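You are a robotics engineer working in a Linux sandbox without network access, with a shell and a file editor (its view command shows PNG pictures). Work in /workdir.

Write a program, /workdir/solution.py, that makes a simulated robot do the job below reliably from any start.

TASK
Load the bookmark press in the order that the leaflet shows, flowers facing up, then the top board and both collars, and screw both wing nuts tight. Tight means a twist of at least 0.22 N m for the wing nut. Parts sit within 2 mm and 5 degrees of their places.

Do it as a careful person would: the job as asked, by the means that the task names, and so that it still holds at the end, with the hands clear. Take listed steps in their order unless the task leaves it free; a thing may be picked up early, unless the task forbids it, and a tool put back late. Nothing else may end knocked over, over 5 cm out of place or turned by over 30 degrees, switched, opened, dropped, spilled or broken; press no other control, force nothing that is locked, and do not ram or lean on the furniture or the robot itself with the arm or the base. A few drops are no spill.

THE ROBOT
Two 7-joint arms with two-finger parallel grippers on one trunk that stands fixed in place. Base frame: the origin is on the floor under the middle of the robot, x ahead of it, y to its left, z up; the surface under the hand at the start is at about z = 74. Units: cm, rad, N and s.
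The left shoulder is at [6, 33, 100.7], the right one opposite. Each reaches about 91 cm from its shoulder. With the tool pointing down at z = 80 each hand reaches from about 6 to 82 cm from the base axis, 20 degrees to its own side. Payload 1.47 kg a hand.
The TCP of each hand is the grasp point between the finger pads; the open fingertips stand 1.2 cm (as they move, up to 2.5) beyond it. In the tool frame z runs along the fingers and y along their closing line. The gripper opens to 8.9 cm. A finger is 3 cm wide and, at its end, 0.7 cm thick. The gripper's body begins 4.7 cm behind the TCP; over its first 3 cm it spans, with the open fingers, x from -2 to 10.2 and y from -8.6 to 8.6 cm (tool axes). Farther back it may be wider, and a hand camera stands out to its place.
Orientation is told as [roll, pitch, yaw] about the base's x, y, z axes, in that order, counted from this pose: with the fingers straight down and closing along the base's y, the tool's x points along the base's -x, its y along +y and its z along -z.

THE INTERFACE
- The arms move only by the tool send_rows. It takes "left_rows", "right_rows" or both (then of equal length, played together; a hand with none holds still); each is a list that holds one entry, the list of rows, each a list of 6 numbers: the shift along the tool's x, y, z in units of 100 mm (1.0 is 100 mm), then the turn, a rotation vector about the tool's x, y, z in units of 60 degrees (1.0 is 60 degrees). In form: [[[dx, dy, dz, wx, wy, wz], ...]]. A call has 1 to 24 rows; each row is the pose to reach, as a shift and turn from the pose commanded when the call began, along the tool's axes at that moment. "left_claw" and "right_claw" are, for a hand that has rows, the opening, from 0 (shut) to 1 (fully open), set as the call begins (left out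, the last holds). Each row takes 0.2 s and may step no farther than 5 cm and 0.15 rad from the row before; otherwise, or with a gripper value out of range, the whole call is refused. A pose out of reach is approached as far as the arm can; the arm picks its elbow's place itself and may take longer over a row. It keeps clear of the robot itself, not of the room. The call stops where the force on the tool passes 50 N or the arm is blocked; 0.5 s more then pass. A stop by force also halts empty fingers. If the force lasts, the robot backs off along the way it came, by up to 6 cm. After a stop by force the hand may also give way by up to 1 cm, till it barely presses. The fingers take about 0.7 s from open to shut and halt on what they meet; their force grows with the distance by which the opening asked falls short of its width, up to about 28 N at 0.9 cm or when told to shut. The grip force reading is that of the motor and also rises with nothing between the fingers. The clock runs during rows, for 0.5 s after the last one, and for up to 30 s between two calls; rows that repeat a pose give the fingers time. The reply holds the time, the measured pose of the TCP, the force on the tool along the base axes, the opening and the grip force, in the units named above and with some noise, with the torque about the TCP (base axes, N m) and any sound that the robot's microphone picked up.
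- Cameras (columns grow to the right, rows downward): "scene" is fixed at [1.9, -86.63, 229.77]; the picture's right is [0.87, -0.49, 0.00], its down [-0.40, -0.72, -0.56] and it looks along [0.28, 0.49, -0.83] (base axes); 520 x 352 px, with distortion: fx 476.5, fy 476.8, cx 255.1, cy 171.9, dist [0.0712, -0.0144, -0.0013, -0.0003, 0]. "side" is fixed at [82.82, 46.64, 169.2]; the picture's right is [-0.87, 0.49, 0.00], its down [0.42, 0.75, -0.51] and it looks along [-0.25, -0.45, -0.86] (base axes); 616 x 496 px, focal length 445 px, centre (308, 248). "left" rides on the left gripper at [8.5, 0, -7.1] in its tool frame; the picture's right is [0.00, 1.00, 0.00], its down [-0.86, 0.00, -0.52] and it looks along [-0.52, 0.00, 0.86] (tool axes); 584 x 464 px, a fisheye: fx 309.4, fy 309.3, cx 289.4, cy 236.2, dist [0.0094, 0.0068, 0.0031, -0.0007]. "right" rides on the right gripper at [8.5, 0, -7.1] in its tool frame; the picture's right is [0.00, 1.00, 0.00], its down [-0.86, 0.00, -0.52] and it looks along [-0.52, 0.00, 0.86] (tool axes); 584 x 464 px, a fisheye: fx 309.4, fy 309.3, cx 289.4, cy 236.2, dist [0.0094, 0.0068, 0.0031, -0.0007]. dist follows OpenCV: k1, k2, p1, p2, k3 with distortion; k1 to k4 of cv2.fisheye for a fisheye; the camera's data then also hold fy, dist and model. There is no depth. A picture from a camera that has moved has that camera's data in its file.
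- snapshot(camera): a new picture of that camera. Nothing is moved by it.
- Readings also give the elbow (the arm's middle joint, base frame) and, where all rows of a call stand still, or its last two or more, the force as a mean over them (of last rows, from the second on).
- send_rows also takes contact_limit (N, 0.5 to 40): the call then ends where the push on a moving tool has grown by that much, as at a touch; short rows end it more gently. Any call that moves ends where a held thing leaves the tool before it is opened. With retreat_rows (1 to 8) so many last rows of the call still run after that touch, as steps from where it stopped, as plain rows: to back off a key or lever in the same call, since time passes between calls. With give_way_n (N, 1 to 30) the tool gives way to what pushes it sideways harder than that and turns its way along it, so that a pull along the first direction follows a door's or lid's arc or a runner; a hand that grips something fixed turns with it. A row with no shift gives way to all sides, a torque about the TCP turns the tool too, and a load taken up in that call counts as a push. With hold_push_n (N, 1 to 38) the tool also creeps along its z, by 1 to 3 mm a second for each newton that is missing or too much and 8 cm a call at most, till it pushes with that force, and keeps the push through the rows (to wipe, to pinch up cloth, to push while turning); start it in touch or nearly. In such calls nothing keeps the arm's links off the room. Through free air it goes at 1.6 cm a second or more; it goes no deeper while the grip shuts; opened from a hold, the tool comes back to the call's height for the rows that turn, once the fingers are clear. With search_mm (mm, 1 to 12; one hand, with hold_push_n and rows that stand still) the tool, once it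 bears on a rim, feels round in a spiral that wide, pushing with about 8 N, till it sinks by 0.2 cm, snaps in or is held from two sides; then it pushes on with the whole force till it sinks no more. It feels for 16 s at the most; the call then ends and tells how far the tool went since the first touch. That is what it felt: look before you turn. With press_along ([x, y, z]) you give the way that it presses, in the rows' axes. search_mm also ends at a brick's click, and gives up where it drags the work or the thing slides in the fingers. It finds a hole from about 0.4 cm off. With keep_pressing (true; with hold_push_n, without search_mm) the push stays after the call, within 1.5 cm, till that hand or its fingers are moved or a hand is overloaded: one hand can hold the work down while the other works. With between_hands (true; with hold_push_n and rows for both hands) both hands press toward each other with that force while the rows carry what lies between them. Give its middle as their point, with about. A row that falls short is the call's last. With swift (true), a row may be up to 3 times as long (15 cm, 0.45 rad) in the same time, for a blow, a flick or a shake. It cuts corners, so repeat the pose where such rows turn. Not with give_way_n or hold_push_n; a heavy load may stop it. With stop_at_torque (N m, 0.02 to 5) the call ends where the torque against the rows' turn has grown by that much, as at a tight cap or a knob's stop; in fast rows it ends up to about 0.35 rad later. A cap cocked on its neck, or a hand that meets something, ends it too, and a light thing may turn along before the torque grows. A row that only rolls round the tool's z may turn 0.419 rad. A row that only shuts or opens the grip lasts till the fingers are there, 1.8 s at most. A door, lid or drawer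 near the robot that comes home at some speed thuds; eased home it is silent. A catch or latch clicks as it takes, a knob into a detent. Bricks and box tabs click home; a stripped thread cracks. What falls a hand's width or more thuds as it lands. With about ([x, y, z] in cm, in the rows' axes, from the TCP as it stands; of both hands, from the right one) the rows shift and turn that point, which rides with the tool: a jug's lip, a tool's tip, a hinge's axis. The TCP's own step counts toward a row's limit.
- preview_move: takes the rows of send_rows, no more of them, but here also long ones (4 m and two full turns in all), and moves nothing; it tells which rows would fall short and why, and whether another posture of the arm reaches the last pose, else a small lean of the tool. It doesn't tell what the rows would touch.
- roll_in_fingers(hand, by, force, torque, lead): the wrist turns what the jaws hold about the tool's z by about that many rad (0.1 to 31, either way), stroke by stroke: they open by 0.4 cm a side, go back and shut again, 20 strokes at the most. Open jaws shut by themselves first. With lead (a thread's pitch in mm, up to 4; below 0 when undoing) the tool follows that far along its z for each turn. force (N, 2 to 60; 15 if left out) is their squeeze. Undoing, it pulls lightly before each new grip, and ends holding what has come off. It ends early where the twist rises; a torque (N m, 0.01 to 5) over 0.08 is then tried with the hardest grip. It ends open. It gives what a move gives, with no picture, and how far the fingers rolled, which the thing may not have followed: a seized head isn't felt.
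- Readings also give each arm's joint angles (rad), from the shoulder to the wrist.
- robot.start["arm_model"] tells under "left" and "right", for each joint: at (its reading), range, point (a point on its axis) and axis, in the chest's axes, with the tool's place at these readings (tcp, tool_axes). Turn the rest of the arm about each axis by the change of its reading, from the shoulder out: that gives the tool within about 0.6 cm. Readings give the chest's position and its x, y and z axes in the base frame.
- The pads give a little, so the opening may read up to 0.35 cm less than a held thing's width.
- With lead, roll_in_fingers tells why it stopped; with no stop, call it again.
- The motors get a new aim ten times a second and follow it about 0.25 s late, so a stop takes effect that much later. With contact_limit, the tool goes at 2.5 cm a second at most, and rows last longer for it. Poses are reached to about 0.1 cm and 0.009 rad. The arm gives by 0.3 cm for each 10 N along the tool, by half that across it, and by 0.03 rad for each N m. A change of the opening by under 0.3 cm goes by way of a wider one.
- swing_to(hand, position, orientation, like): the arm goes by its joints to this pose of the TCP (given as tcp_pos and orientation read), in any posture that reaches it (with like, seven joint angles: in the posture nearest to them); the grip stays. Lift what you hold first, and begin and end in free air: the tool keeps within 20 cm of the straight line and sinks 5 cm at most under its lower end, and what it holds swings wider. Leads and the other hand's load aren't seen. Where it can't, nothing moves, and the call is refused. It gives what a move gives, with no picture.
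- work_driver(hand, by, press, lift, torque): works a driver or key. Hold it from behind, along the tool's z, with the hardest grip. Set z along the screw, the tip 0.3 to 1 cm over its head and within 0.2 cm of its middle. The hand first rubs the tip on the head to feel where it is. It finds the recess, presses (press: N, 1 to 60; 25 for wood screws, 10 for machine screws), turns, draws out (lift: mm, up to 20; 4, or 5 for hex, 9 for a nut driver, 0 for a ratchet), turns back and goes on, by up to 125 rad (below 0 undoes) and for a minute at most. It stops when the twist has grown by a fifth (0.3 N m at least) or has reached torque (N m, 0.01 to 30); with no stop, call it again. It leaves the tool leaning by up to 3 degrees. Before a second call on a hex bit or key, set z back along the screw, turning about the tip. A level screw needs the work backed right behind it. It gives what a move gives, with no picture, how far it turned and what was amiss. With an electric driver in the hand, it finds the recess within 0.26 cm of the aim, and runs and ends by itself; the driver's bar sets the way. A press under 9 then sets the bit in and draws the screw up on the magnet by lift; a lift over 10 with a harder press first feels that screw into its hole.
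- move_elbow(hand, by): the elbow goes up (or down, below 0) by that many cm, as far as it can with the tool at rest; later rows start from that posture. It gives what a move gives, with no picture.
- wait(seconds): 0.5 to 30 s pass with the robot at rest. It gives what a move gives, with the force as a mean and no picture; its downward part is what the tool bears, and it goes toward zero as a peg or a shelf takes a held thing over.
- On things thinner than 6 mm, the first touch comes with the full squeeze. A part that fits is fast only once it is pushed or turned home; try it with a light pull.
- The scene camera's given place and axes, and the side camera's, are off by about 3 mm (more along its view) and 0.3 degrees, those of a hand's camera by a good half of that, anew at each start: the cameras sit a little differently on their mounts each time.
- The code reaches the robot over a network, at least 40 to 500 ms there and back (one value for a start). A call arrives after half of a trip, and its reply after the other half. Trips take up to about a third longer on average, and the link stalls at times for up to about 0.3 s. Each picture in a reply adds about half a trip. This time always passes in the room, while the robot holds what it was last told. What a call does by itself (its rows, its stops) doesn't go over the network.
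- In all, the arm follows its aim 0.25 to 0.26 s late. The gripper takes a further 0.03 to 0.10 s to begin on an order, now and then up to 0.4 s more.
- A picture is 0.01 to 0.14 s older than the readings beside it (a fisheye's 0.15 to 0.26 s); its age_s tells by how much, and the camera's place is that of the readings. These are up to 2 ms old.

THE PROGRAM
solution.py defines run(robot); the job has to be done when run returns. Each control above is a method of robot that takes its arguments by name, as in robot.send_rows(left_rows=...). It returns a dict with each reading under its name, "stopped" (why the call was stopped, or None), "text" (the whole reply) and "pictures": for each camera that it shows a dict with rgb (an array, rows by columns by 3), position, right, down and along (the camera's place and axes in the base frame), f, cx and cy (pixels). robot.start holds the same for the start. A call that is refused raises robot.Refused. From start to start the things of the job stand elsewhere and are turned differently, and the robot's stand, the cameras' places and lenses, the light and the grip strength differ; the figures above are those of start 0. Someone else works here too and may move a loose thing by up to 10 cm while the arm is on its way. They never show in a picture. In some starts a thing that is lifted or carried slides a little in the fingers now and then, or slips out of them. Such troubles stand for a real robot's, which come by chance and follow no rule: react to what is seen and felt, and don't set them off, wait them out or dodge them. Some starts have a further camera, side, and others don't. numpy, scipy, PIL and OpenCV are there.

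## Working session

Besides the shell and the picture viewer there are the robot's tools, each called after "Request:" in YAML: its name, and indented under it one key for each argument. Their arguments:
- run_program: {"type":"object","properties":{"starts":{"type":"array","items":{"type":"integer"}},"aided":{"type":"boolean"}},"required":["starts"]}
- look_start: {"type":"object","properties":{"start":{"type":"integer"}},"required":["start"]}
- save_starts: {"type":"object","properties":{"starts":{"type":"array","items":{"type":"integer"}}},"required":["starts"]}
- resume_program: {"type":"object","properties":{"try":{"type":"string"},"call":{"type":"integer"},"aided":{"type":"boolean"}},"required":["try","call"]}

Start 0 reads:
time_s: 0.0
left_tcp_pos: [47.26, 26.83, 99.32]
left_orientation: [0.0, 0.0, 0.0]
left_ft_force: [-1.2, -0.3, 0.0]
left_wrist_torque: [0.01, 0.03, -0.02]
left_opening: 8.85
left_grip_force: 0.1
left_joint angles: [1.374, -0.447, -1.066, 2.15, -0.41, 1.244, -2.649]
left_elbow: [8.63, 43.94, 127.91]
right_tcp_pos: [42.79, -17.62, 103.79]
right_orientation: [0.0, 0.0, 0.0]
right_ft_force: [-0.8, 0.7, 0.6]
right_wrist_torque: [0.01, -0.01, -0.04]
right_opening: 8.87
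right_grip_force: 0.1
right_joint angles: [1.433, -0.452, -0.857, 2.103, -0.346, 1.358, -2.438]
right_elbow: [8.64, -43.06, 128.33]
chest position: [-0.0, -0.01, 100.69]
chest axes: [[1.0, 0.0, 0.0], [0.0, 1.0, 0.0], [0.0, 0.0, 1.0]]
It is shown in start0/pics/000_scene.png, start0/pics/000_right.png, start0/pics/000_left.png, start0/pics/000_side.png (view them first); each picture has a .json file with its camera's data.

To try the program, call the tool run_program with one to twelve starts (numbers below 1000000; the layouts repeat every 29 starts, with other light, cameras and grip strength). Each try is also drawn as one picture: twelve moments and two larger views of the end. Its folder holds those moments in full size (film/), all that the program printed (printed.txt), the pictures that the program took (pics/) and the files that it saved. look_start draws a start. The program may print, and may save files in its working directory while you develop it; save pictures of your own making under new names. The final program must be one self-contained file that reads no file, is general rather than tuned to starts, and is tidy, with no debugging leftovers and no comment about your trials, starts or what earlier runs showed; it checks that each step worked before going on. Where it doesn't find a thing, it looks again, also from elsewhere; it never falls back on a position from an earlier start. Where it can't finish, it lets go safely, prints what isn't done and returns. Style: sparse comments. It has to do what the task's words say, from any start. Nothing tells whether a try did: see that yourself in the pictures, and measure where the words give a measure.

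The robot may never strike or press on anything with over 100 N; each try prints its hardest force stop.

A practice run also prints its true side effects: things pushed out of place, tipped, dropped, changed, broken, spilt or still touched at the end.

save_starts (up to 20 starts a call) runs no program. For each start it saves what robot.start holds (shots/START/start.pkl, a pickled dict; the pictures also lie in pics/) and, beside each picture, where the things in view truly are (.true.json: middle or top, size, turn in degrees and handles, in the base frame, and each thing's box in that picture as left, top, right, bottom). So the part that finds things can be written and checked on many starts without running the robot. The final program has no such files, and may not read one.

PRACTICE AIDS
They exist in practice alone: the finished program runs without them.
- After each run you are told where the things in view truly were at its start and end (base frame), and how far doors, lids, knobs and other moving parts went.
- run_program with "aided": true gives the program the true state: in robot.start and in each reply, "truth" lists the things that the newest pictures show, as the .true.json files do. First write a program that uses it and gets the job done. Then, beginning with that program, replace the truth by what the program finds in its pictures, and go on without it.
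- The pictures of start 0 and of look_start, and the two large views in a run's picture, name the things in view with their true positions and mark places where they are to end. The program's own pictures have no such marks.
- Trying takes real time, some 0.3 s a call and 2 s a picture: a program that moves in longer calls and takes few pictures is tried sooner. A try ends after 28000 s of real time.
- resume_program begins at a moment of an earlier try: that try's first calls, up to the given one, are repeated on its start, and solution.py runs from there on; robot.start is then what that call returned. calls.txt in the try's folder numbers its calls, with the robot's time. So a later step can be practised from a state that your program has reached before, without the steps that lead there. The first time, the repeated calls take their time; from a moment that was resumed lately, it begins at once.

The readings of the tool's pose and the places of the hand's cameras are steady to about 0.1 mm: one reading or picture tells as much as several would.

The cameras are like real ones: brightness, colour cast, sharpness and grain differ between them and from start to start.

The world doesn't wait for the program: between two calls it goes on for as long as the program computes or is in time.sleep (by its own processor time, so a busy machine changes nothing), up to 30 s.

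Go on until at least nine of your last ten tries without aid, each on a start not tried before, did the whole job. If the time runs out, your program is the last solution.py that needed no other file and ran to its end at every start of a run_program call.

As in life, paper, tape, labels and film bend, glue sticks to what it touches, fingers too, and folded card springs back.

```bash
cd /workdir; ls -laR . | head -60; nproc; free -g; python3 -c "import cv2, numpy, scipy; print(cv2.__version__, numpy.__version__, scipy.__version__)"; python3 --version
```

```text
.:
total 16
drwxr-xr-x  4 agent agent 4096 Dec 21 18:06 .
drwxr-xr-x 22 root  root  4096 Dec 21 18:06 ..
drwxr-xr-x  2 agent agent 4096 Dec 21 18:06 pics
drwxr-xr-x  3 agent agent 4096 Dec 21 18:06 start0

./pics:
total 8
drwxr-xr-x 2 agent agent 4096 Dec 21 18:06 .
drwxr-xr-x 4 agent agent 4096 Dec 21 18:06 ..

./start0:
total 12
drwxr-xr-x 3 agent agent 4096 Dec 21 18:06 .
drwxr-xr-x 4 agent agent 4096 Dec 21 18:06 ..
drwxr-xr-x 2 agent agent 4096 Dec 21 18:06 pics

./start0/pics:
total 1488
drwxr-xr-x 2 agent agent   4096 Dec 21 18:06 .
drwxr-xr-x 3 agent agent   4096 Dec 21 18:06 ..
-rw-r--r-- 1 agent agent    269 Jan  1  1970 000_left.json
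-rw-r--r-- 1 agent agent 351763 Jan  1  1970 000_left.png
-rw-r--r-- 1 agent agent    269 Jan  1  1970 000_right.json
-rw-r--r-- 1 agent agent 371343 Jan  1  1970 000_right.png
-rw-r--r-- 1 agent agent    275 Jan  1  1970 000_scene.json
-rw-r--r-- 1 agent agent 291344 Jan  1  1970 000_scene.png
-rw-r--r-- 1 agent agent    193 Jan  1  1970 000_side.json
-rw-r--r-- 1 agent agent 477464 Jan  1  1970 000_side.png
2
               total        used        free      shared  buff/cache   available
Mem:               3           0           3           0           0           3
Swap:              0           0           0
4.12.0 2.3.5 1.16.1
Python 3.13.15
```

View /workdir/start0/pics/000_scene.png

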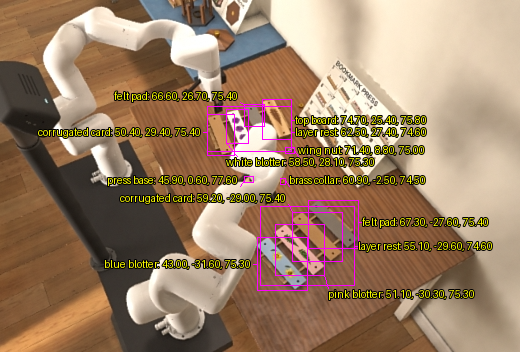

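View /workdir/start0/pics/000_right.png

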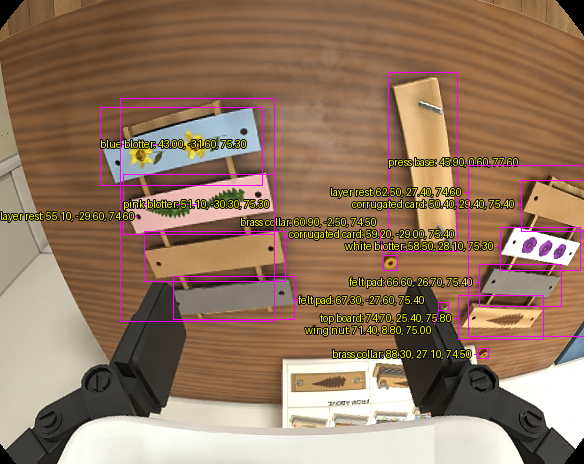

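View /workdir/start0/pics/000_left.png

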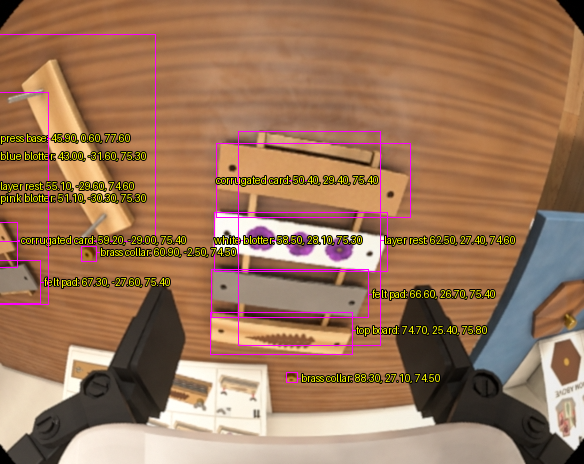

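View /workdir/start0/pics/000_side.png

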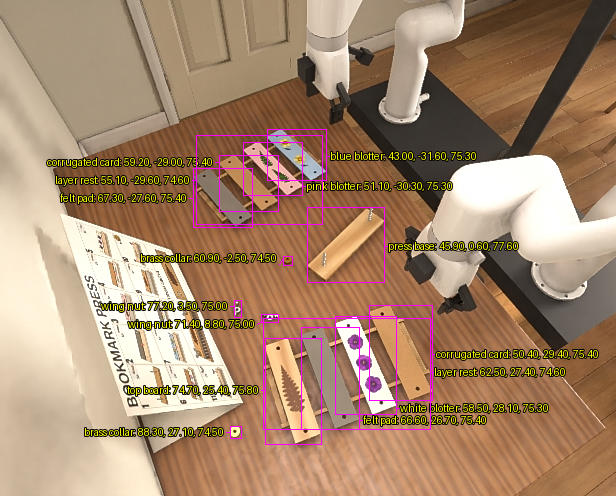

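Request:
save_starts:
  starts: [0,1,2,3,4,5,6,7,8,9,10,11,12,13,14,15,16,17,18,19]

```text
shots/0: start.pkl, pics/000_scene.true.json, pics/000_right.true.json, pics/000_left.true.json, pics/000_side.true.json
shots/1: start.pkl, pics/000_scene.true.json, pics/000_right.true.json, pics/000_left.true.json, pics/000_side.true.json
shots/2: start.pkl, pics/000_scene.true.json, pics/000_right.true.json, pics/000_left.true.json, pics/000_side.true.json
shots/3: start.pkl, pics/000_scene.true.json, pics/000_right.true.json, pics/000_left.true.json, pics/000_side.true.json
shots/4: start.pkl, pics/000_scene.true.json, pics/000_right.true.json, pics/000_left.true.json, pics/000_side.true.json
shots/5: start.pkl, pics/000_scene.true.json, pics/000_right.true.json, pics/000_left.true.json, pics/000_side.true.json
shots/6: start.pkl, pics/000_scene.true.json, pics/000_right.true.json, pics/000_left.true.json, pics/000_side.true.json
shots/7: start.pkl, pics/000_scene.true.json, pics/000_right.true.json, pics/000_left.true.json, pics/000_side.true.json
shots/8: start.pkl, pics/000_scene.true.json, pics/000_right.true.json, pics/000_left.true.json, pics/000_side.true.json
shots/9: start.pkl, pics/000_scene.true.json, pics/000_right.true.json, pics/000_left.true.json, pics/000_side.true.json
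shots/10: start.pkl, pics/000_scene.true.json, pics/000_right.true.json, pics/000_left.true.json, pics/000_side.true.json
shots/11: start.pkl, pics/000_scene.true.json, pics/000_right.true.json, pics/000_left.true.json, pics/000_side.true.json
shots/12: start.pkl, pics/000_scene.true.json, pics/000_right.true.json, pics/000_left.true.json, pics/000_side.true.json
shots/13: start.pkl, pics/000_scene.true.json, pics/000_right.true.json, pics/000_left.true.json, pics/000_side.true.json
shots/14: start.pkl, pics/000_scene.true.json, pics/000_right.true.json, pics/000_left.true.json, pics/000_side.true.json
shots/15: start.pkl, pics/000_scene.true.json, pics/000_right.true.json, pics/000_left.true.json, pics/000_side.true.json
shots/16: start.pkl, pics/000_scene.true.json, pics/000_right.true.json, pics/000_left.true.json, pics/000_side.true.json
shots/17: start.pkl, pics/000_scene.true.json, pics/000_right.true.json, pics/000_left.true.json, pics/000_side.true.json
shots/18: start.pkl, pics/000_scene.true.json, pics/000_right.true.json, pics/000_left.true.json, pics/000_side.true.json
shots/19: start.pkl, pics/000_scene.true.json, pics/000_right.true.json, pics/000_left.true.json, pics/000_side.true.json
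```

```bash
cd /workdir; cat start0/pics/*.json; ls -R shots | head -40
```

```text
{"position": [38.74, 26.77, 106.43], "right": [-0.0002, 1.0, 0.0002], "down": [0.8555, 0.0001, 0.5178], "along": [0.5178, 0.0003, -0.8555], "f": 309.4, "cx": 289.4, "cy": 236.2, "fy": 309.3, "dist": [0.0094, 0.0068, 0.0031, -0.0007], "model": "fisheye", "age_s": 0.239}{"position": [34.28, -17.66, 110.89], "right": [-0.0, 1.0, -0.0002], "down": [0.8558, 0.0002, 0.5173], "along": [0.5173, -0.0002, -0.8558], "f": 309.4, "cx": 289.4, "cy": 236.2, "fy": 309.3, "dist": [0.0094, 0.0068, 0.0031, -0.0007], "model": "fisheye", "age_s": 0.213}{"position": [1.9, -86.63, 229.77], "right": [0.8718, -0.4898, 0.0], "down": [-0.4043, -0.7197, -0.5644], "along": [0.2765, 0.4921, -0.8255], "f": 476.5, "cx": 255.1, "cy": 171.9, "fy": 476.8, "dist": [0.0712, -0.0144, -0.0013, -0.0003, 0], "model": "radial", "age_s": 0.046}{"position": [82.82, 46.64, 169.2], "right": [-0.8736, 0.4866, 0.0], "down": [0.4174, 0.7495, -0.5138], "along": [-0.25, -0.4489, -0.8579], "f": 444.9, "cx": 308.0, "cy": 248.0, "age_s": 0.044}shots:
0
1
10
11
12
13
14
15
16
17
18
19
2
3
4
5
6
7
8
9

shots/0:
pics
start.pkl

shots/0/pics:
000_left.json
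000_left.png
000_left.true.json
000_right.json
000_right.png
000_right.true.json
000_scene.json
000_scene.png
000_scene.true.json
000_side.json
000_side.png
000_side.true.json
```

Request:
save_starts:
  starts: [20,21,22,23,24,25,26,27,28]

```text
shots/20: start.pkl, pics/000_scene.true.json, pics/000_right.true.json, pics/000_left.true.json, pics/000_side.true.json
shots/21: start.pkl, pics/000_scene.true.json, pics/000_right.true.json, pics/000_left.true.json, pics/000_side.true.json
shots/22: start.pkl, pics/000_scene.true.json, pics/000_right.true.json, pics/000_left.true.json, pics/000_side.true.json
shots/23: start.pkl, pics/000_scene.true.json, pics/000_right.true.json, pics/000_left.true.json, pics/000_side.true.json
shots/24: start.pkl, pics/000_scene.true.json, pics/000_right.true.json, pics/000_left.true.json, pics/000_side.true.json
shots/25: start.pkl, pics/000_scene.true.json, pics/000_right.true.json, pics/000_left.true.json, pics/000_side.true.json
shots/26: start.pkl, pics/000_scene.true.json, pics/000_right.true.json, pics/000_left.true.json, pics/000_side.true.json
shots/27: start.pkl, pics/000_scene.true.json, pics/000_right.true.json, pics/000_left.true.json, pics/000_side.true.json
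shots/28: start.pkl, pics/000_scene.true.json, pics/000_right.true.json, pics/000_left.true.json, pics/000_side.true.json
```

```bash
cd /workdir; cat shots/0/pics/000_side.true.json; echo; python3 -c "
import pickle
d=pickle.load(open('shots/0/start.pkl','rb'))
for k,v in d.items():
    if k=='pictures':
        for c,p in v.items(): print(c,{a:(b if a!='rgb' else b.shape) for a,b in p.items()})
    else: print(k,repr(v))
"
```

```text
{"time_s": 0.0, "things": [{"name": "press base", "centre": [45.9, 0.6, 77.6], "size": [23.0, 5.8, 7.3], "yaw": -161.0, "tilt": 0, "foot_top_z": [74.0, 81.3], "box": [307, 207, 384, 282]}, {"name": "felt pad", "centre": [66.6, 26.7, 75.4], "size": [20.6, 5.2, 0.5], "yaw": -99.0, "tilt": 0, "foot_top_z": [75.2, 75.7], "box": [301, 327, 359, 429]}, {"name": "pink blotter", "centre": [51.1, -30.3, 75.3], "size": [20.6, 5.2, 0.3], "yaw": -81.0, "tilt": 0, "foot_top_z": [75.2, 75.5], "box": [243, 142, 302, 195]}, {"name": "corrugated card", "centre": [50.4, 29.4, 75.4], "size": [20.6, 5.2, 0.4], "yaw": -99.0, "tilt": 0, "foot_top_z": [75.2, 75.6], "box": [369, 305, 432, 400]}, {"name": "white blotter", "centre": [58.5, 28.1, 75.3], "size": [20.6, 5.2, 0.3], "yaw": -99.0, "tilt": 0, "foot_top_z": [75.2, 75.5], "box": [335, 316, 396, 414]}, {"name": "corrugated card", "centre": [59.2, -29.0, 75.4], "size": [20.6, 5.2, 0.4], "yaw": -81.0, "tilt": 0, "foot_top_z": [75.2, 75.6], "box": [219, 155, 278, 211]}, {"name": "blue blotter", "centre": [43.0, -31.6, 75.3], "size": [20.6, 5.2, 0.3], "yaw": -81.0, "tilt": 0, "foot_top_z": [75.2, 75.5], "box": [267, 129, 326, 180]}, {"name": "felt pad", "centre": [67.3, -27.6, 75.4], "size": [20.6, 5.2, 0.5], "yaw": -81.0, "tilt": 0, "foot_top_z": [75.2, 75.7], "box": [193, 168, 252, 227]}, {"name": "top board",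 "centre": [74.7, 25.4, 75.8], "size": [20.6, 5.2, 1.2], "yaw": -99.0, "tilt": 0, "foot_top_z": [75.2, 76.4], "box": [265, 338, 321, 444]}, {"name": "brass collar", "centre": [88.3, 27.1, 74.5], "size": [2.0, 2.0, 1.0], "yaw": -155.0, "tilt": 0, "foot_top_z": [74.0, 75.0], "box": [230, 426, 241, 438]}, {"name": "brass collar", "centre": [60.9, -2.5, 74.5], "size": [2.0, 2.0, 1.0], "yaw": 4.0, "tilt": 0, "foot_top_z": [74.0, 75.0], "box": [283, 256, 292, 265]}, {"name": "wing nut", "centre": [77.2, 3.5, 75.0], "size": [3.8, 1.5, 2.1], "yaw": 58.0, "tilt": 0, "foot_top_z": [74.0, 76.1], "box": [234, 300, 241, 317]}, {"name": "wing nut", "centre": [71.4, 8.8, 75.0], "size": [3.8, 1.5, 2.1], "yaw": -34.0, "tilt": 0, "foot_top_z": [74.0, 76.1], "box": [261, 314, 278, 322]}, {"name": "layer rest", "centre": [62.5, 27.4, 74.6], "size": [13.2, 33.0, 1.2], "yaw": -99.0, "tilt": 0, "foot_top_z": [74.0, 75.2], "box": [263, 318, 430, 429]}, {"name": "layer rest", "centre": [55.1, -29.6, 74.6], "size": [13.2, 33.0, 1.2], "yaw": -81.0, "tilt": 0, "foot_top_z": [74.0, 75.2], "box": [196, 135, 322, 224]}]}
stopped None
text 'time_s: 0.0\nleft_tcp_pos: [47.26, 26.83, 99.32]\nleft_orientation: [0.0, 0.0, 0.0]\nleft_ft_force: [-1.2, -0.3, 0.0]\nleft_wrist_torque: [0.01, 0.03, -0.02]\nleft_opening: 8.85\nleft_grip_force: 0.1\nleft_joint angles: [1.374, -0.447, -1.066, 2.15, -0.41, 1.244, -2.649]\nleft_elbow: [8.63, 43.94, 127.91]\nright_tcp_pos: [42.79, -17.62, 103.79]\nright_orientation: [0.0, 0.0, 0.0]\nright_ft_force: [-0.8, 0.7, 0.6]\nright_wrist_torque: [0.01, -0.01, -0.04]\nright_opening: 8.87\nright_grip_force: 0.1\nright_joint angles: [1.433, -0.452, -0.857, 2.103, -0.346, 1.358, -2.438]\nright_elbow: [8.64, -43.06, 128.33]\nchest position: [-0.0, -0.01, 100.69]\nchest axes: [[1.0,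 0.0, 0.0], [0.0, 1.0, 0.0], [0.0, 0.0, 1.0]]'
time_s 0.0
left_tcp_pos [47.26, 26.83, 99.32]
left_orientation [0.0, 0.0, 0.0]
left_ft_force [-1.2, -0.3, 0.0]
left_wrist_torque [0.01, 0.03, -0.02]
left_opening 8.85
left_grip_force 0.1
left_joint angles [1.374, -0.447, -1.066, 2.15, -0.41, 1.244, -2.649]
left_elbow [8.63, 43.94, 127.91]
right_tcp_pos [42.79, -17.62, 103.79]
right_orientation [0.0, 0.0, 0.0]
right_ft_force [-0.8, 0.7, 0.6]
right_wrist_torque [0.01, -0.01, -0.04]
right_opening 8.87
right_grip_force 0.1
right_joint angles [1.433, -0.452, -0.857, 2.103, -0.346, 1.358, -2.438]
right_elbow [8.64, -43.06, 128.33]
chest position [-0.0, -0.01, 100.69]
chest axes [[1.0, 0.0, 0.0], [0.0, 1.0, 0.0], [0.0, 0.0, 1.0]]
scene {'position': array([  1.9 , -86.63, 229.77]), 'right': array([ 0.8718, -0.4898,  0.    ]), 'down': array([-0.4043, -0.7197, -0.5644]), 'along': array([ 0.2765,  0.4921, -0.8255]), 'f': 476.5, 'cx': 255.1, 'cy': 171.9, 'fy': 476.8, 'dist': array([ 0.0712, -0.0144, -0.0013, -0.0003,  0.    ]), 'model': 'radial', 'age_s': 0.046, 'rgb': (352, 520, 3)}
right {'position': array([ 34.28, -17.66, 110.89]), 'right': array([-0.e+00,  1.e+00, -2.e-04]), 'down': array([8.558e-01, 2.000e-04, 5.173e-01]), 'along': array([ 5.173e-01, -2.000e-04, -8.558e-01]), 'f': 309.4, 'cx': 289.4, 'cy': 236.2, 'fy': 309.3, 'dist': array([ 0.0094,  0.0068,  0.0031, -0.0007]), 'model': 'fisheye', 'age_s': 0.213, 'rgb': (464, 584, 3)}
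left {'position': array([ 38.74,  26.77, 106.43]), 'right': array([-2.e-04,  1.e+00,  2.e-04]), 'down': array([8.555e-01, 1.000e-04, 5.178e-01]), 'along': array([ 5.178e-01,  3.000e-04, -8.555e-01]), 'f': 309.4, 'cx': 289.4, 'cy': 236.2, 'fy': 309.3, 'dist': array([ 0.0094,  0.0068,  0.0031, -0.0007]), 'model': 'fisheye', 'age_s': 0.239, 'rgb': (464, 584, 3)}
side {'position': array([ 82.82,  46.64, 169.2 ]), 'right': array([-0.8736,  0.4866,  0.    ]), 'down': array([ 0.4174,  0.7495, -0.5138]), 'along': array([-0.25  , -0.4489, -0.8579]), 'f': 444.9, 'cx': 308.0, 'cy': 248.0, 'age_s': 0.044, 'rgb': (496, 616, 3)}
arm_model {'left': {'at': [1.37392, -0.44628, -1.0657, 2.15112, -0.4105, 1.24477, -2.64993], 'range': [[-3.05433, 3.05433], [-2.02458, 2.05949], [-3.05433, 3.05433], [-0.05236, 3.15905], [-3.05433, 3.05433], [-1.65806, 3.10669], [-3.05433, 3.05433]], 'point': [[6.0, 33.0, 0.0], [6.0, 33.0, 0.0], [3.53, 45.4, 26.43], [8.48, 44.05, 27.53], [40.55, 30.4, 23.31], [40.55, 30.4, 23.31], [47.26, 26.81, 13.61]], 'axis': [[0.0, 0.0, -1.0], [0.9807, 0.1956, 0.0], [0.0844, -0.4233, -0.902], [0.3202, 0.8688, -0.3777], [-0.8354, 0.4469, 0.3199], [0.4719, 0.8817, 0.0005], [-0.0005, -0.0002, 1.0]], 'slides': [False, False, False, False, False, False, False], 'tcp': [47.27, 26.82, -1.37], 'tool_axes': [[-1.0, -0.0002, -0.0005], [-0.0002, 1.0, 0.0002], [0.0005, 0.0002, -1.0]]}, 'right': {'at': [1.43222, -0.45187, -0.85748, 2.10382, -0.3447, 1.35804, -2.43857], 'range': [[-3.05433, 3.05433], [-2.02458, 2.05949], [-3.05433, 3.05433], [-0.05236, 3.15905], [-3.05433, 3.05433], [-1.65806, 3.10669], [-3.05433, 3.05433]], 'point': [[6.0, -33.0, 0.0], [6.0, -33.0, 0.0], [4.23, -45.67, 26.36], [8.59, -43.16, 27.86], [37.0, -22.52, 27.76], [37.0, -22.52, 27.76], [42.8, -17.6, 18.06]], 'axis':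 [[0.0, 0.0, 1.0], [-0.9904, 0.1382, 0.0], [-0.0603, -0.4325, 0.8996], [-0.5541, 0.7641, 0.3302], [0.7457, 0.632, -0.2111], [-0.6465, 0.7629, -0.0002], [0.0001, -0.0001, -1.0]], 'slides': [False, False, False, False, False, False, False], 'tcp': [42.8, -17.61, 3.08], 'tool_axes': [[-1.0, 0.0, -0.0001], [0.0, 1.0, -0.0001], [0.0001, -0.0001, -1.0]]}}
```

```bash
cd /workdir; mkdir -p dev view; cat > dev/common.py <<'E'
import json,glob,pickle,numpy as np,cv2
def truth(s):
    T={}
    for f in sorted(glob.glob(f'/workdir/shots/{s}/pics/*.true.json')):
        for t in json.load(open(f))['things']:
            T[(t['name'],tuple(t['centre']))]=t
    return list(T.values())
def start(s): return pickle.load(open(f'/workdir/shots/{s}/start.pkl','rb'))
E
python3 - <<'E'
import sys; sys.path.insert(0,'dev')
from common import *
for s in range(29):
    d=start(s); T=truth(s)
    print('==',s,list(d['pictures']),d['left_tcp_pos'],d['right_tcp_pos'],d['left_orientation'],d['right_orientation'],d['chest position'],len(T))
    for t in sorted(T,key=lambda t:t['name']):
        print('    ',t['name'],t['centre'],t['size'],t['yaw'],t['tilt'],t['foot_top_z'],{k:v for k,v in t.items() if k not in('name','centre','size','yaw','tilt','foot_top_z','box')} or '') if s<6 else None
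E
```

```text
== 0 ['scene', 'right', 'left', 'side'] [47.26, 26.83, 99.32] [42.79, -17.62, 103.79] [0.0, 0.0, 0.0] [0.0, 0.0, 0.0] [-0.0, -0.01, 100.69] 15
     blue blotter [43.0, -31.6, 75.3] [20.6, 5.2, 0.3] -81.0 0 [75.2, 75.5] 
     brass collar [88.3, 27.1, 74.5] [2.0, 2.0, 1.0] -155.0 0 [74.0, 75.0] 
     brass collar [60.9, -2.5, 74.5] [2.0, 2.0, 1.0] 4.0 0 [74.0, 75.0] 
     corrugated card [50.4, 29.4, 75.4] [20.6, 5.2, 0.4] -99.0 0 [75.2, 75.6] 
     corrugated card [59.2, -29.0, 75.4] [20.6, 5.2, 0.4] -81.0 0 [75.2, 75.6] 
     felt pad [66.6, 26.7, 75.4] [20.6, 5.2, 0.5] -99.0 0 [75.2, 75.7] 
     felt pad [67.3, -27.6, 75.4] [20.6, 5.2, 0.5] -81.0 0 [75.2, 75.7] 
     layer rest [62.5, 27.4, 74.6] [13.2, 33.0, 1.2] -99.0 0 [74.0, 75.2] 
     layer rest [55.1, -29.6, 74.6] [13.2, 33.0, 1.2] -81.0 0 [74.0, 75.2] 
     pink blotter [51.1, -30.3, 75.3] [20.6, 5.2, 0.3] -81.0 0 [75.2, 75.5] 
     press base [45.9, 0.6, 77.6] [23.0, 5.8, 7.3] -161.0 0 [74.0, 81.3] 
     top board [74.7, 25.4, 75.8] [20.6, 5.2, 1.2] -99.0 0 [75.2, 76.4] 
     white blotter [58.5, 28.1, 75.3] [20.6, 5.2, 0.3] -99.0 0 [75.2, 75.5] 
     wing nut [77.2, 3.5, 75.0] [3.8, 1.5, 2.1] 58.0 0 [74.0, 76.1] 
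     wing nut [71.4, 8.8, 75.0] [3.8, 1.5, 2.1] -34.0 0 [74.0, 76.1] 
== 1 ['scene', 'right', 'left', 'side'] [40.23, 22.94, 108.41] [45.25, -9.74, 103.83] [0.0, -0.002, 0.0] [0.0, 0.0, 0.0] [-0.0, -0.01, 100.7] 15
     blue blotter [42.8, -21.9, 75.3] [20.6, 5.2, 0.3] -91.0 0 [75.2, 75.5] 
     brass collar [39.8, -5.0, 74.5] [2.0, 2.0, 1.0] -176.0 0 [74.0, 75.0] 
     brass collar [43.6, 7.7, 74.5] [2.0, 2.0, 1.0] -95.0 0 [74.0, 75.0] 
     corrugated card [42.6, 33.7, 75.4] [20.6, 5.2, 0.4] -82.0 0 [75.2, 75.6] 
     corrugated card [59.2, -22.1, 75.4] [20.6, 5.2, 0.4] -91.0 0 [75.2, 75.6] 
     felt pad [58.8, 36.0, 75.4] [20.6, 5.2, 0.5] -82.0 0 [75.2, 75.7] 
     felt pad [67.4, -22.2, 75.4] [20.6, 5.2, 0.5] -91.0 0 [75.2, 75.7] 
     layer rest [55.1, -22.0, 74.6] [13.2, 33.0, 1.2] -91.0 0 [74.0, 75.2] 
     layer rest [54.8, 35.4, 74.6] [13.2, 33.0, 1.2] -82.0 0 [74.0, 75.2] 
     pink blotter [51.0, -22.0, 75.3] [20.6, 5.2, 0.3] -91.0 0 [75.2, 75.5] 
     press base [62.5, 11.7, 77.6] [23.0, 5.8, 7.3] 9.0 0 [74.0, 81.3] 
     top board [70.3, 43.9, 75.8] [20.6, 5.2, 1.2] 61.0 8 [74.0, 77.6] 
     white blotter [50.7, 34.9, 75.3] [20.6, 5.2, 0.3] -82.0 0 [75.2, 75.5] 
     wing nut [39.3, 4.2, 75.0] [3.8, 1.5, 2.1] 97.0 0 [74.0, 76.1] 
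     wing nut [63.2, -0.8, 75.0] [3.8, 1.5, 2.1] -119.0 0 [74.0, 76.1] 
== 2 ['scene', 'right', 'left', 'side'] [43.94, 14.55, 105.59] [40.97, -21.57, 102.92] [0.0, 0.0, 0.0] [0.0, -0.002, 0.0] [0.01, 0.0, 100.71] 15
     blue blotter [51.7, -32.8, 75.3] [20.6, 5.2, 0.3] -82.0 0 [75.2, 75.5] 
     brass collar [48.8, 7.0, 74.5] [2.0, 2.0, 1.0] 128.0 0 [74.0, 75.0] 
     brass collar [48.2, -12.3, 74.5] [2.0, 2.0, 1.0] -104.0 0 [74.0, 75.0] 
     corrugated card [48.5, 23.4, 75.4] [20.6, 5.2, 0.4] -87.0 0 [75.2, 75.6] 
     corrugated card [67.9, -30.5, 75.4] [20.6, 5.2, 0.4] -82.0 0 [75.2, 75.6] 
     felt pad [64.8, 24.2, 75.4] [20.6, 5.2, 0.5] -87.0 0 [75.2, 75.7] 
     felt pad [76.0, -29.4, 75.4] [20.6, 5.2, 0.5] -82.0 0 [75.2, 75.7] 
     layer rest [60.7, 24.0, 74.6] [13.2, 33.0, 1.2] -87.0 0 [74.0, 75.2] 
     layer rest [63.9, -31.1, 74.6] [13.2, 33.0, 1.2] -82.0 0 [74.0, 75.2] 
     pink blotter [59.8, -31.7, 75.3] [20.6, 5.2, 0.3] -82.0 0 [75.2, 75.5] 
     press base [64.1, -2.7, 77.6] [23.0, 5.8, 7.3] -107.0 0 [74.0, 81.3] 
     top board [73.0, 24.7, 75.8] [20.6, 5.2, 1.2] -87.0 0 [75.2, 76.4] 
     white blotter [56.6, 23.8, 75.3] [20.6, 5.2, 0.3] -87.0 0 [75.2, 75.5] 
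     wing nut [79.9, -8.2, 75.0] [3.8, 1.5, 2.1] 11.0 0 [74.0, 76.1] 
     wing nut [46.5, -1.9, 75.0] [3.8, 1.5, 2.1] 33.0 0 [74.0, 76.1] 
== 3 ['scene', 'right', 'left', 'side'] [38.41, 25.82, 107.54] [45.87, -6.21, 103.76] [0.0, 0.0, 0.0] [0.0, 0.0, 0.0] [0.01, -0.01, 100.69] 15
     blue blotter [40.1, -11.9, 75.3] [20.6, 5.2, 0.3] -80.0 0 [75.2, 75.5] 
     brass collar [65.1, 13.4, 74.5] [2.0, 2.0, 1.0] 87.0 0 [74.0, 75.0] 
     brass collar [62.1, 9.3, 74.5] [2.0, 2.0, 1.0] -58.0 0 [74.0, 75.0] 
     corrugated card [39.8, 44.6, 75.4] [20.6, 5.2, 0.4] -111.0 0 [75.2, 75.6] 
     corrugated card [56.2, -9.2, 75.4] [20.6, 5.2, 0.4] -80.0 0 [75.2, 75.6] 
     felt pad [55.2, 38.7, 75.4] [20.6, 5.2, 0.5] -111.0 0 [75.2, 75.7] 
     felt pad [64.3, -7.8, 75.4] [20.6, 5.2, 0.5] -80.0 0 [75.2, 75.7] 
     layer rest [52.2, -9.8, 74.6] [13.2, 33.0, 1.2] -80.0 0 [74.0, 75.2] 
     layer rest [51.3, 40.2, 74.6] [13.2, 33.0, 1.2] -111.0 0 [74.0, 75.2] 
     pink blotter [48.1, -10.5, 75.3] [20.6, 5.2, 0.3] -80.0 0 [75.2, 75.5] 
     press base [37.5, 16.4, 77.6] [23.0, 5.8, 7.3] 162.0 0 [74.0, 81.3] 
     top board [62.8, 35.8, 75.8] [20.6, 5.2, 1.2] -111.0 0 [75.2, 76.4] 
     white blotter [47.5, 41.7, 75.3] [20.6, 5.2, 0.3] -111.0 0 [75.2, 75.5] 
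     wing nut [70.1, 10.8, 75.0] [3.8, 1.5, 2.1] 47.0 0 [74.0, 76.1] 
     wing nut [72.4, -5.4, 75.0] [3.8, 1.5, 2.1] 82.0 0 [74.0, 76.1] 
== 4 ['scene', 'right', 'left', 'side'] [43.58, 34.9, 100.37] [45.71, -7.2, 100.73] [0.0, 0.0, 0.0] [0.0, 0.0, 0.0] [-0.0, 0.01, 100.71] 15
     blue blotter [38.4, -18.9, 75.3] [20.6, 5.2, 0.3] -104.0 0 [75.2, 75.5] 
     brass collar [77.8, 27.6, 74.5] [2.0, 2.0, 1.0] 76.0 0 [74.0, 75.0] 
     brass collar [62.3, 2.7, 74.5] [2.0, 2.0, 1.0] 87.0 0 [74.0, 75.0] 
     corrugated card [43.0, 37.0, 75.4] [20.6, 5.2, 0.4] -90.0 0 [75.2, 75.6] 
     corrugated card [54.3, -22.9, 75.4] [20.6, 5.2, 0.4] -104.0 0 [75.2, 75.6] 
     felt pad [59.4, 37.1, 75.4] [20.6, 5.2, 0.5] -90.0 0 [75.2, 75.7] 
     felt pad [62.3, -24.9, 75.4] [20.6, 5.2, 0.5] -104.0 0 [75.2, 75.7] 
     layer rest [55.3, 37.1, 74.6] [13.2, 33.0, 1.2] -90.0 0 [74.0, 75.2] 
     layer rest [50.3, -21.9, 74.6] [13.2, 33.0, 1.2] -104.0 0 [74.0, 75.2] 
     pink blotter [46.3, -20.9, 75.3] [20.6, 5.2, 0.3] -104.0 0 [75.2, 75.5] 
     press base [45.7, 11.3, 77.6] [23.0, 5.8, 7.3] 179.0 0 [74.0, 81.3] 
     top board [67.6, 37.1, 75.8] [20.6, 5.2, 1.2] -90.0 0 [75.2, 76.4] 
     white blotter [51.2, 37.1, 75.3] [20.6, 5.2, 0.3] -90.0 0 [75.2, 75.5] 
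     wing nut [75.6, 8.6, 75.0] [3.8, 1.5, 2.1] -165.0 0 [74.0, 76.1] 
     wing nut [71.5, 2.9, 75.0] [3.8, 1.5, 2.1] 103.0 0 [74.0, 76.1] 
== 5 ['scene', 'right', 'left', 'side'] [45.05, 10.59, 103.68] [38.35, -25.93, 109.92] [0.0, 0.0, 0.0] [0.0, -0.002, -0.002] [0.01, 0.01, 100.69] 15
     blue blotter [50.3, -38.3, 75.3] [20.6, 5.2, 0.3] -96.0 0 [75.2, 75.5] 
     brass collar [67.6, -17.2, 74.5] [2.0, 2.0, 1.0] 20.0 0 [74.0, 75.0] 
     brass collar [60.2, -11.6, 74.5] [2.0, 2.0, 1.0] -163.0 0 [74.0, 75.0] 
     corrugated card [49.1, 18.6, 75.4] [20.6, 5.2, 0.4] -94.0 0 [75.2, 75.6] 
     corrugated card [66.6, -40.1, 75.4] [20.6, 5.2, 0.4] -96.0 0 [75.2, 75.6] 
     felt pad [65.4, 17.4, 75.4] [20.6, 5.2, 0.5] -94.0 0 [75.2, 75.7] 
     felt pad [74.8, -41.0, 75.4] [20.6, 5.2, 0.5] -96.0 0 [75.2, 75.7] 
     layer rest [61.3, 17.7, 74.6] [13.2, 33.0, 1.2] -94.0 0 [74.0, 75.2] 
     layer rest [62.5, -39.7, 74.6] [13.2, 33.0, 1.2] -96.0 0 [74.0, 75.2] 
     pink blotter [58.5, -39.2, 75.3] [20.6, 5.2, 0.3] -96.0 0 [75.2, 75.5] 
     press base [45.4, -8.1, 77.6] [23.0, 5.8, 7.3] -67.0 0 [74.0, 81.3] 
     top board [88.1, 21.3, 74.6] [20.6, 5.2, 1.2] 29.0 0 [74.0, 75.2] 
     white blotter [57.2, 18.0, 75.3] [20.6, 5.2, 0.3] -94.0 0 [75.2, 75.5] 
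     wing nut [73.2, -8.6, 75.0] [3.8, 1.5, 2.1] 6.0 0 [74.0, 76.1] 
     wing nut [78.6, -25.3, 75.0] [3.8, 1.5, 2.1] -154.0 0 [74.0, 76.1] 
== 6 ['scene', 'right', 'left', 'side'] [40.62, 22.16, 108.17] [43.67, -15.31, 103.5] [0.0, 0.0, 0.0] [0.0, 0.0, 0.0] [-0.0, 0.01, 100.69] 15
== 7 ['scene', 'right', 'left', 'side'] [47.59, 39.52, 100.1] [48.45, -11.0, 101.48] [0.0, 0.0, 0.0] [0.0, 0.0, 0.0] [0.0, -0.02, 100.7] 15
== 8 ['scene', 'right', 'left', 'side'] [38.27, 8.32, 106.78] [44.64, -24.83, 101.11] [0.0, 0.0, 0.0] [0.0, 0.0, 0.0] [0.01, 0.0, 100.71] 15
== 9 ['scene', 'right', 'left', 'side'] [53.64, 32.77, 98.97] [44.17, -13.77, 100.54] [0.0, 0.0, 0.002] [0.0, 0.0, 0.0] [-0.01, 0.01, 100.7] 15
== 10 ['scene', 'right', 'left', 'side'] [48.85, 21.59, 99.26] [43.77, -15.05, 100.79] [0.0, 0.0, 0.0] [0.0, 0.0, 0.0] [-0.01, 0.01, 100.7] 15
== 11 ['scene', 'right', 'left', 'side'] [37.38, 11.65, 108.27] [43.05, -27.86, 100.69] [0.0, 0.0, 0.0] [0.0, 0.0, 0.0] [-0.01, 0.01, 100.7] 14
== 12 ['scene', 'right', 'left', 'side'] [43.93, 14.54, 105.46] [39.69, -23.8, 107.29] [0.0, 0.0, 0.0] [0.0, 0.0, 0.0] [0.02, -0.01, 100.69] 15
== 13 ['scene', 'right', 'left', 'side'] [45.41, 8.86, 103.7] [46.66, -22.34, 100.11] [0.0, 0.0, 0.0] [0.0, 0.0, 0.0] [0.0, 0.01, 100.72] 15
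== 14 ['scene', 'right', 'left', 'side'] [37.92, 9.82, 108.61] [39.88, -23.51, 109.92] [0.0, 0.0, 0.0] [0.0, -0.004, -0.002] [0.0, -0.01, 100.7] 15
== 15 ['scene', 'right', 'left', 'side'] [37.64, 10.79, 106.9] [41.61, -20.28, 109.09] [0.0, 0.0, 0.0] [0.0, 0.0, 0.0] [0.01, -0.01, 100.7] 15
== 16 ['scene', 'right', 'left', 'side'] [43.22, 16.56, 100.88] [43.81, -14.89, 102.35] [0.0, 0.0, 0.0] [0.0, 0.0, 0.0] [-0.0, 0.01, 100.71] 15
== 17 ['scene', 'right', 'left', 'side'] [43.72, 30.69, 102.28] [44.43, -12.9, 100.68] [0.0, 0.0, 0.0] [0.0, 0.0, 0.0] [-0.0, -0.01, 100.68] 15
== 18 ['scene', 'right', 'left', 'side'] [44.18, 13.8, 105.36] [41.39, -20.73, 103.89] [0.0, 0.0, 0.0] [0.0, -0.001, 0.0] [0.0, 0.02, 100.71] 15
== 19 ['scene', 'right', 'left', 'side'] [45.3, 9.52, 102.04] [42.24, -27.99, 102.45] [0.0, 0.0, 0.0] [0.0, 0.0, 0.0] [0.01, -0.01, 100.7] 15
== 20 ['scene', 'right', 'left', 'side'] [42.91, 17.36, 102.05] [40.83, -21.81, 104.21] [0.0, 0.0, 0.0] [0.0, -0.001, 0.0] [-0.02, -0.02, 100.71] 15
== 21 ['scene', 'right', 'left', 'side'] [47.0, 24.86, 102.59] [43.61, -15.48, 104.11] [0.0, 0.0, 0.0] [0.0, 0.0, 0.0] [0.01, -0.02, 100.71] 15
== 22 ['scene', 'right', 'left', 'side'] [47.09, 36.37, 101.01] [43.97, -14.45, 101.02] [0.002, -0.002, 0.001] [0.0, 0.0, 0.0] [-0.0, 0.01, 100.7] 15
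== 23 ['scene', 'right', 'left', 'side'] [43.71, 15.12, 106.19] [36.17, -15.04, 108.83] [0.0, 0.0, 0.0] [0.0, 0.0, 0.0] [-0.01, 0.01, 100.71] 15
== 24 ['scene', 'right', 'left', 'side'] [49.52, 19.94, 99.55] [56.39, -33.18, 102.46] [0.0, 0.0, 0.0] [0.0, -0.002, -0.002] [0.01, -0.0, 100.7] 15
== 25 ['scene', 'right', 'left', 'side'] [42.15, 19.11, 100.89] [39.9, -23.46, 105.02] [0.0, 0.0, 0.0] [0.0, 0.0, 0.0] [-0.0, -0.01, 100.69] 15
== 26 ['scene', 'right', 'left', 'side'] [35.55, 29.62, 109.92] [53.37, -2.07, 105.25] [0.0, 0.0, 0.0] [0.0, 0.0, 0.0] [0.0, -0.01, 100.7] 14
== 27 ['scene', 'right', 'left', 'side'] [42.4, 18.54, 102.56] [35.84, -15.71, 109.59] [0.0, 0.0, 0.0] [0.0, 0.0, 0.0] [-0.0, 0.02, 100.7] 15
== 28 ['scene', 'right', 'left', 'side'] [42.08, 19.29, 107.28] [37.2, -12.19, 108.09] [0.0, 0.0, 0.0] [0.0, 0.0, 0.0] [-0.0, 0.01, 100.71] 14
```

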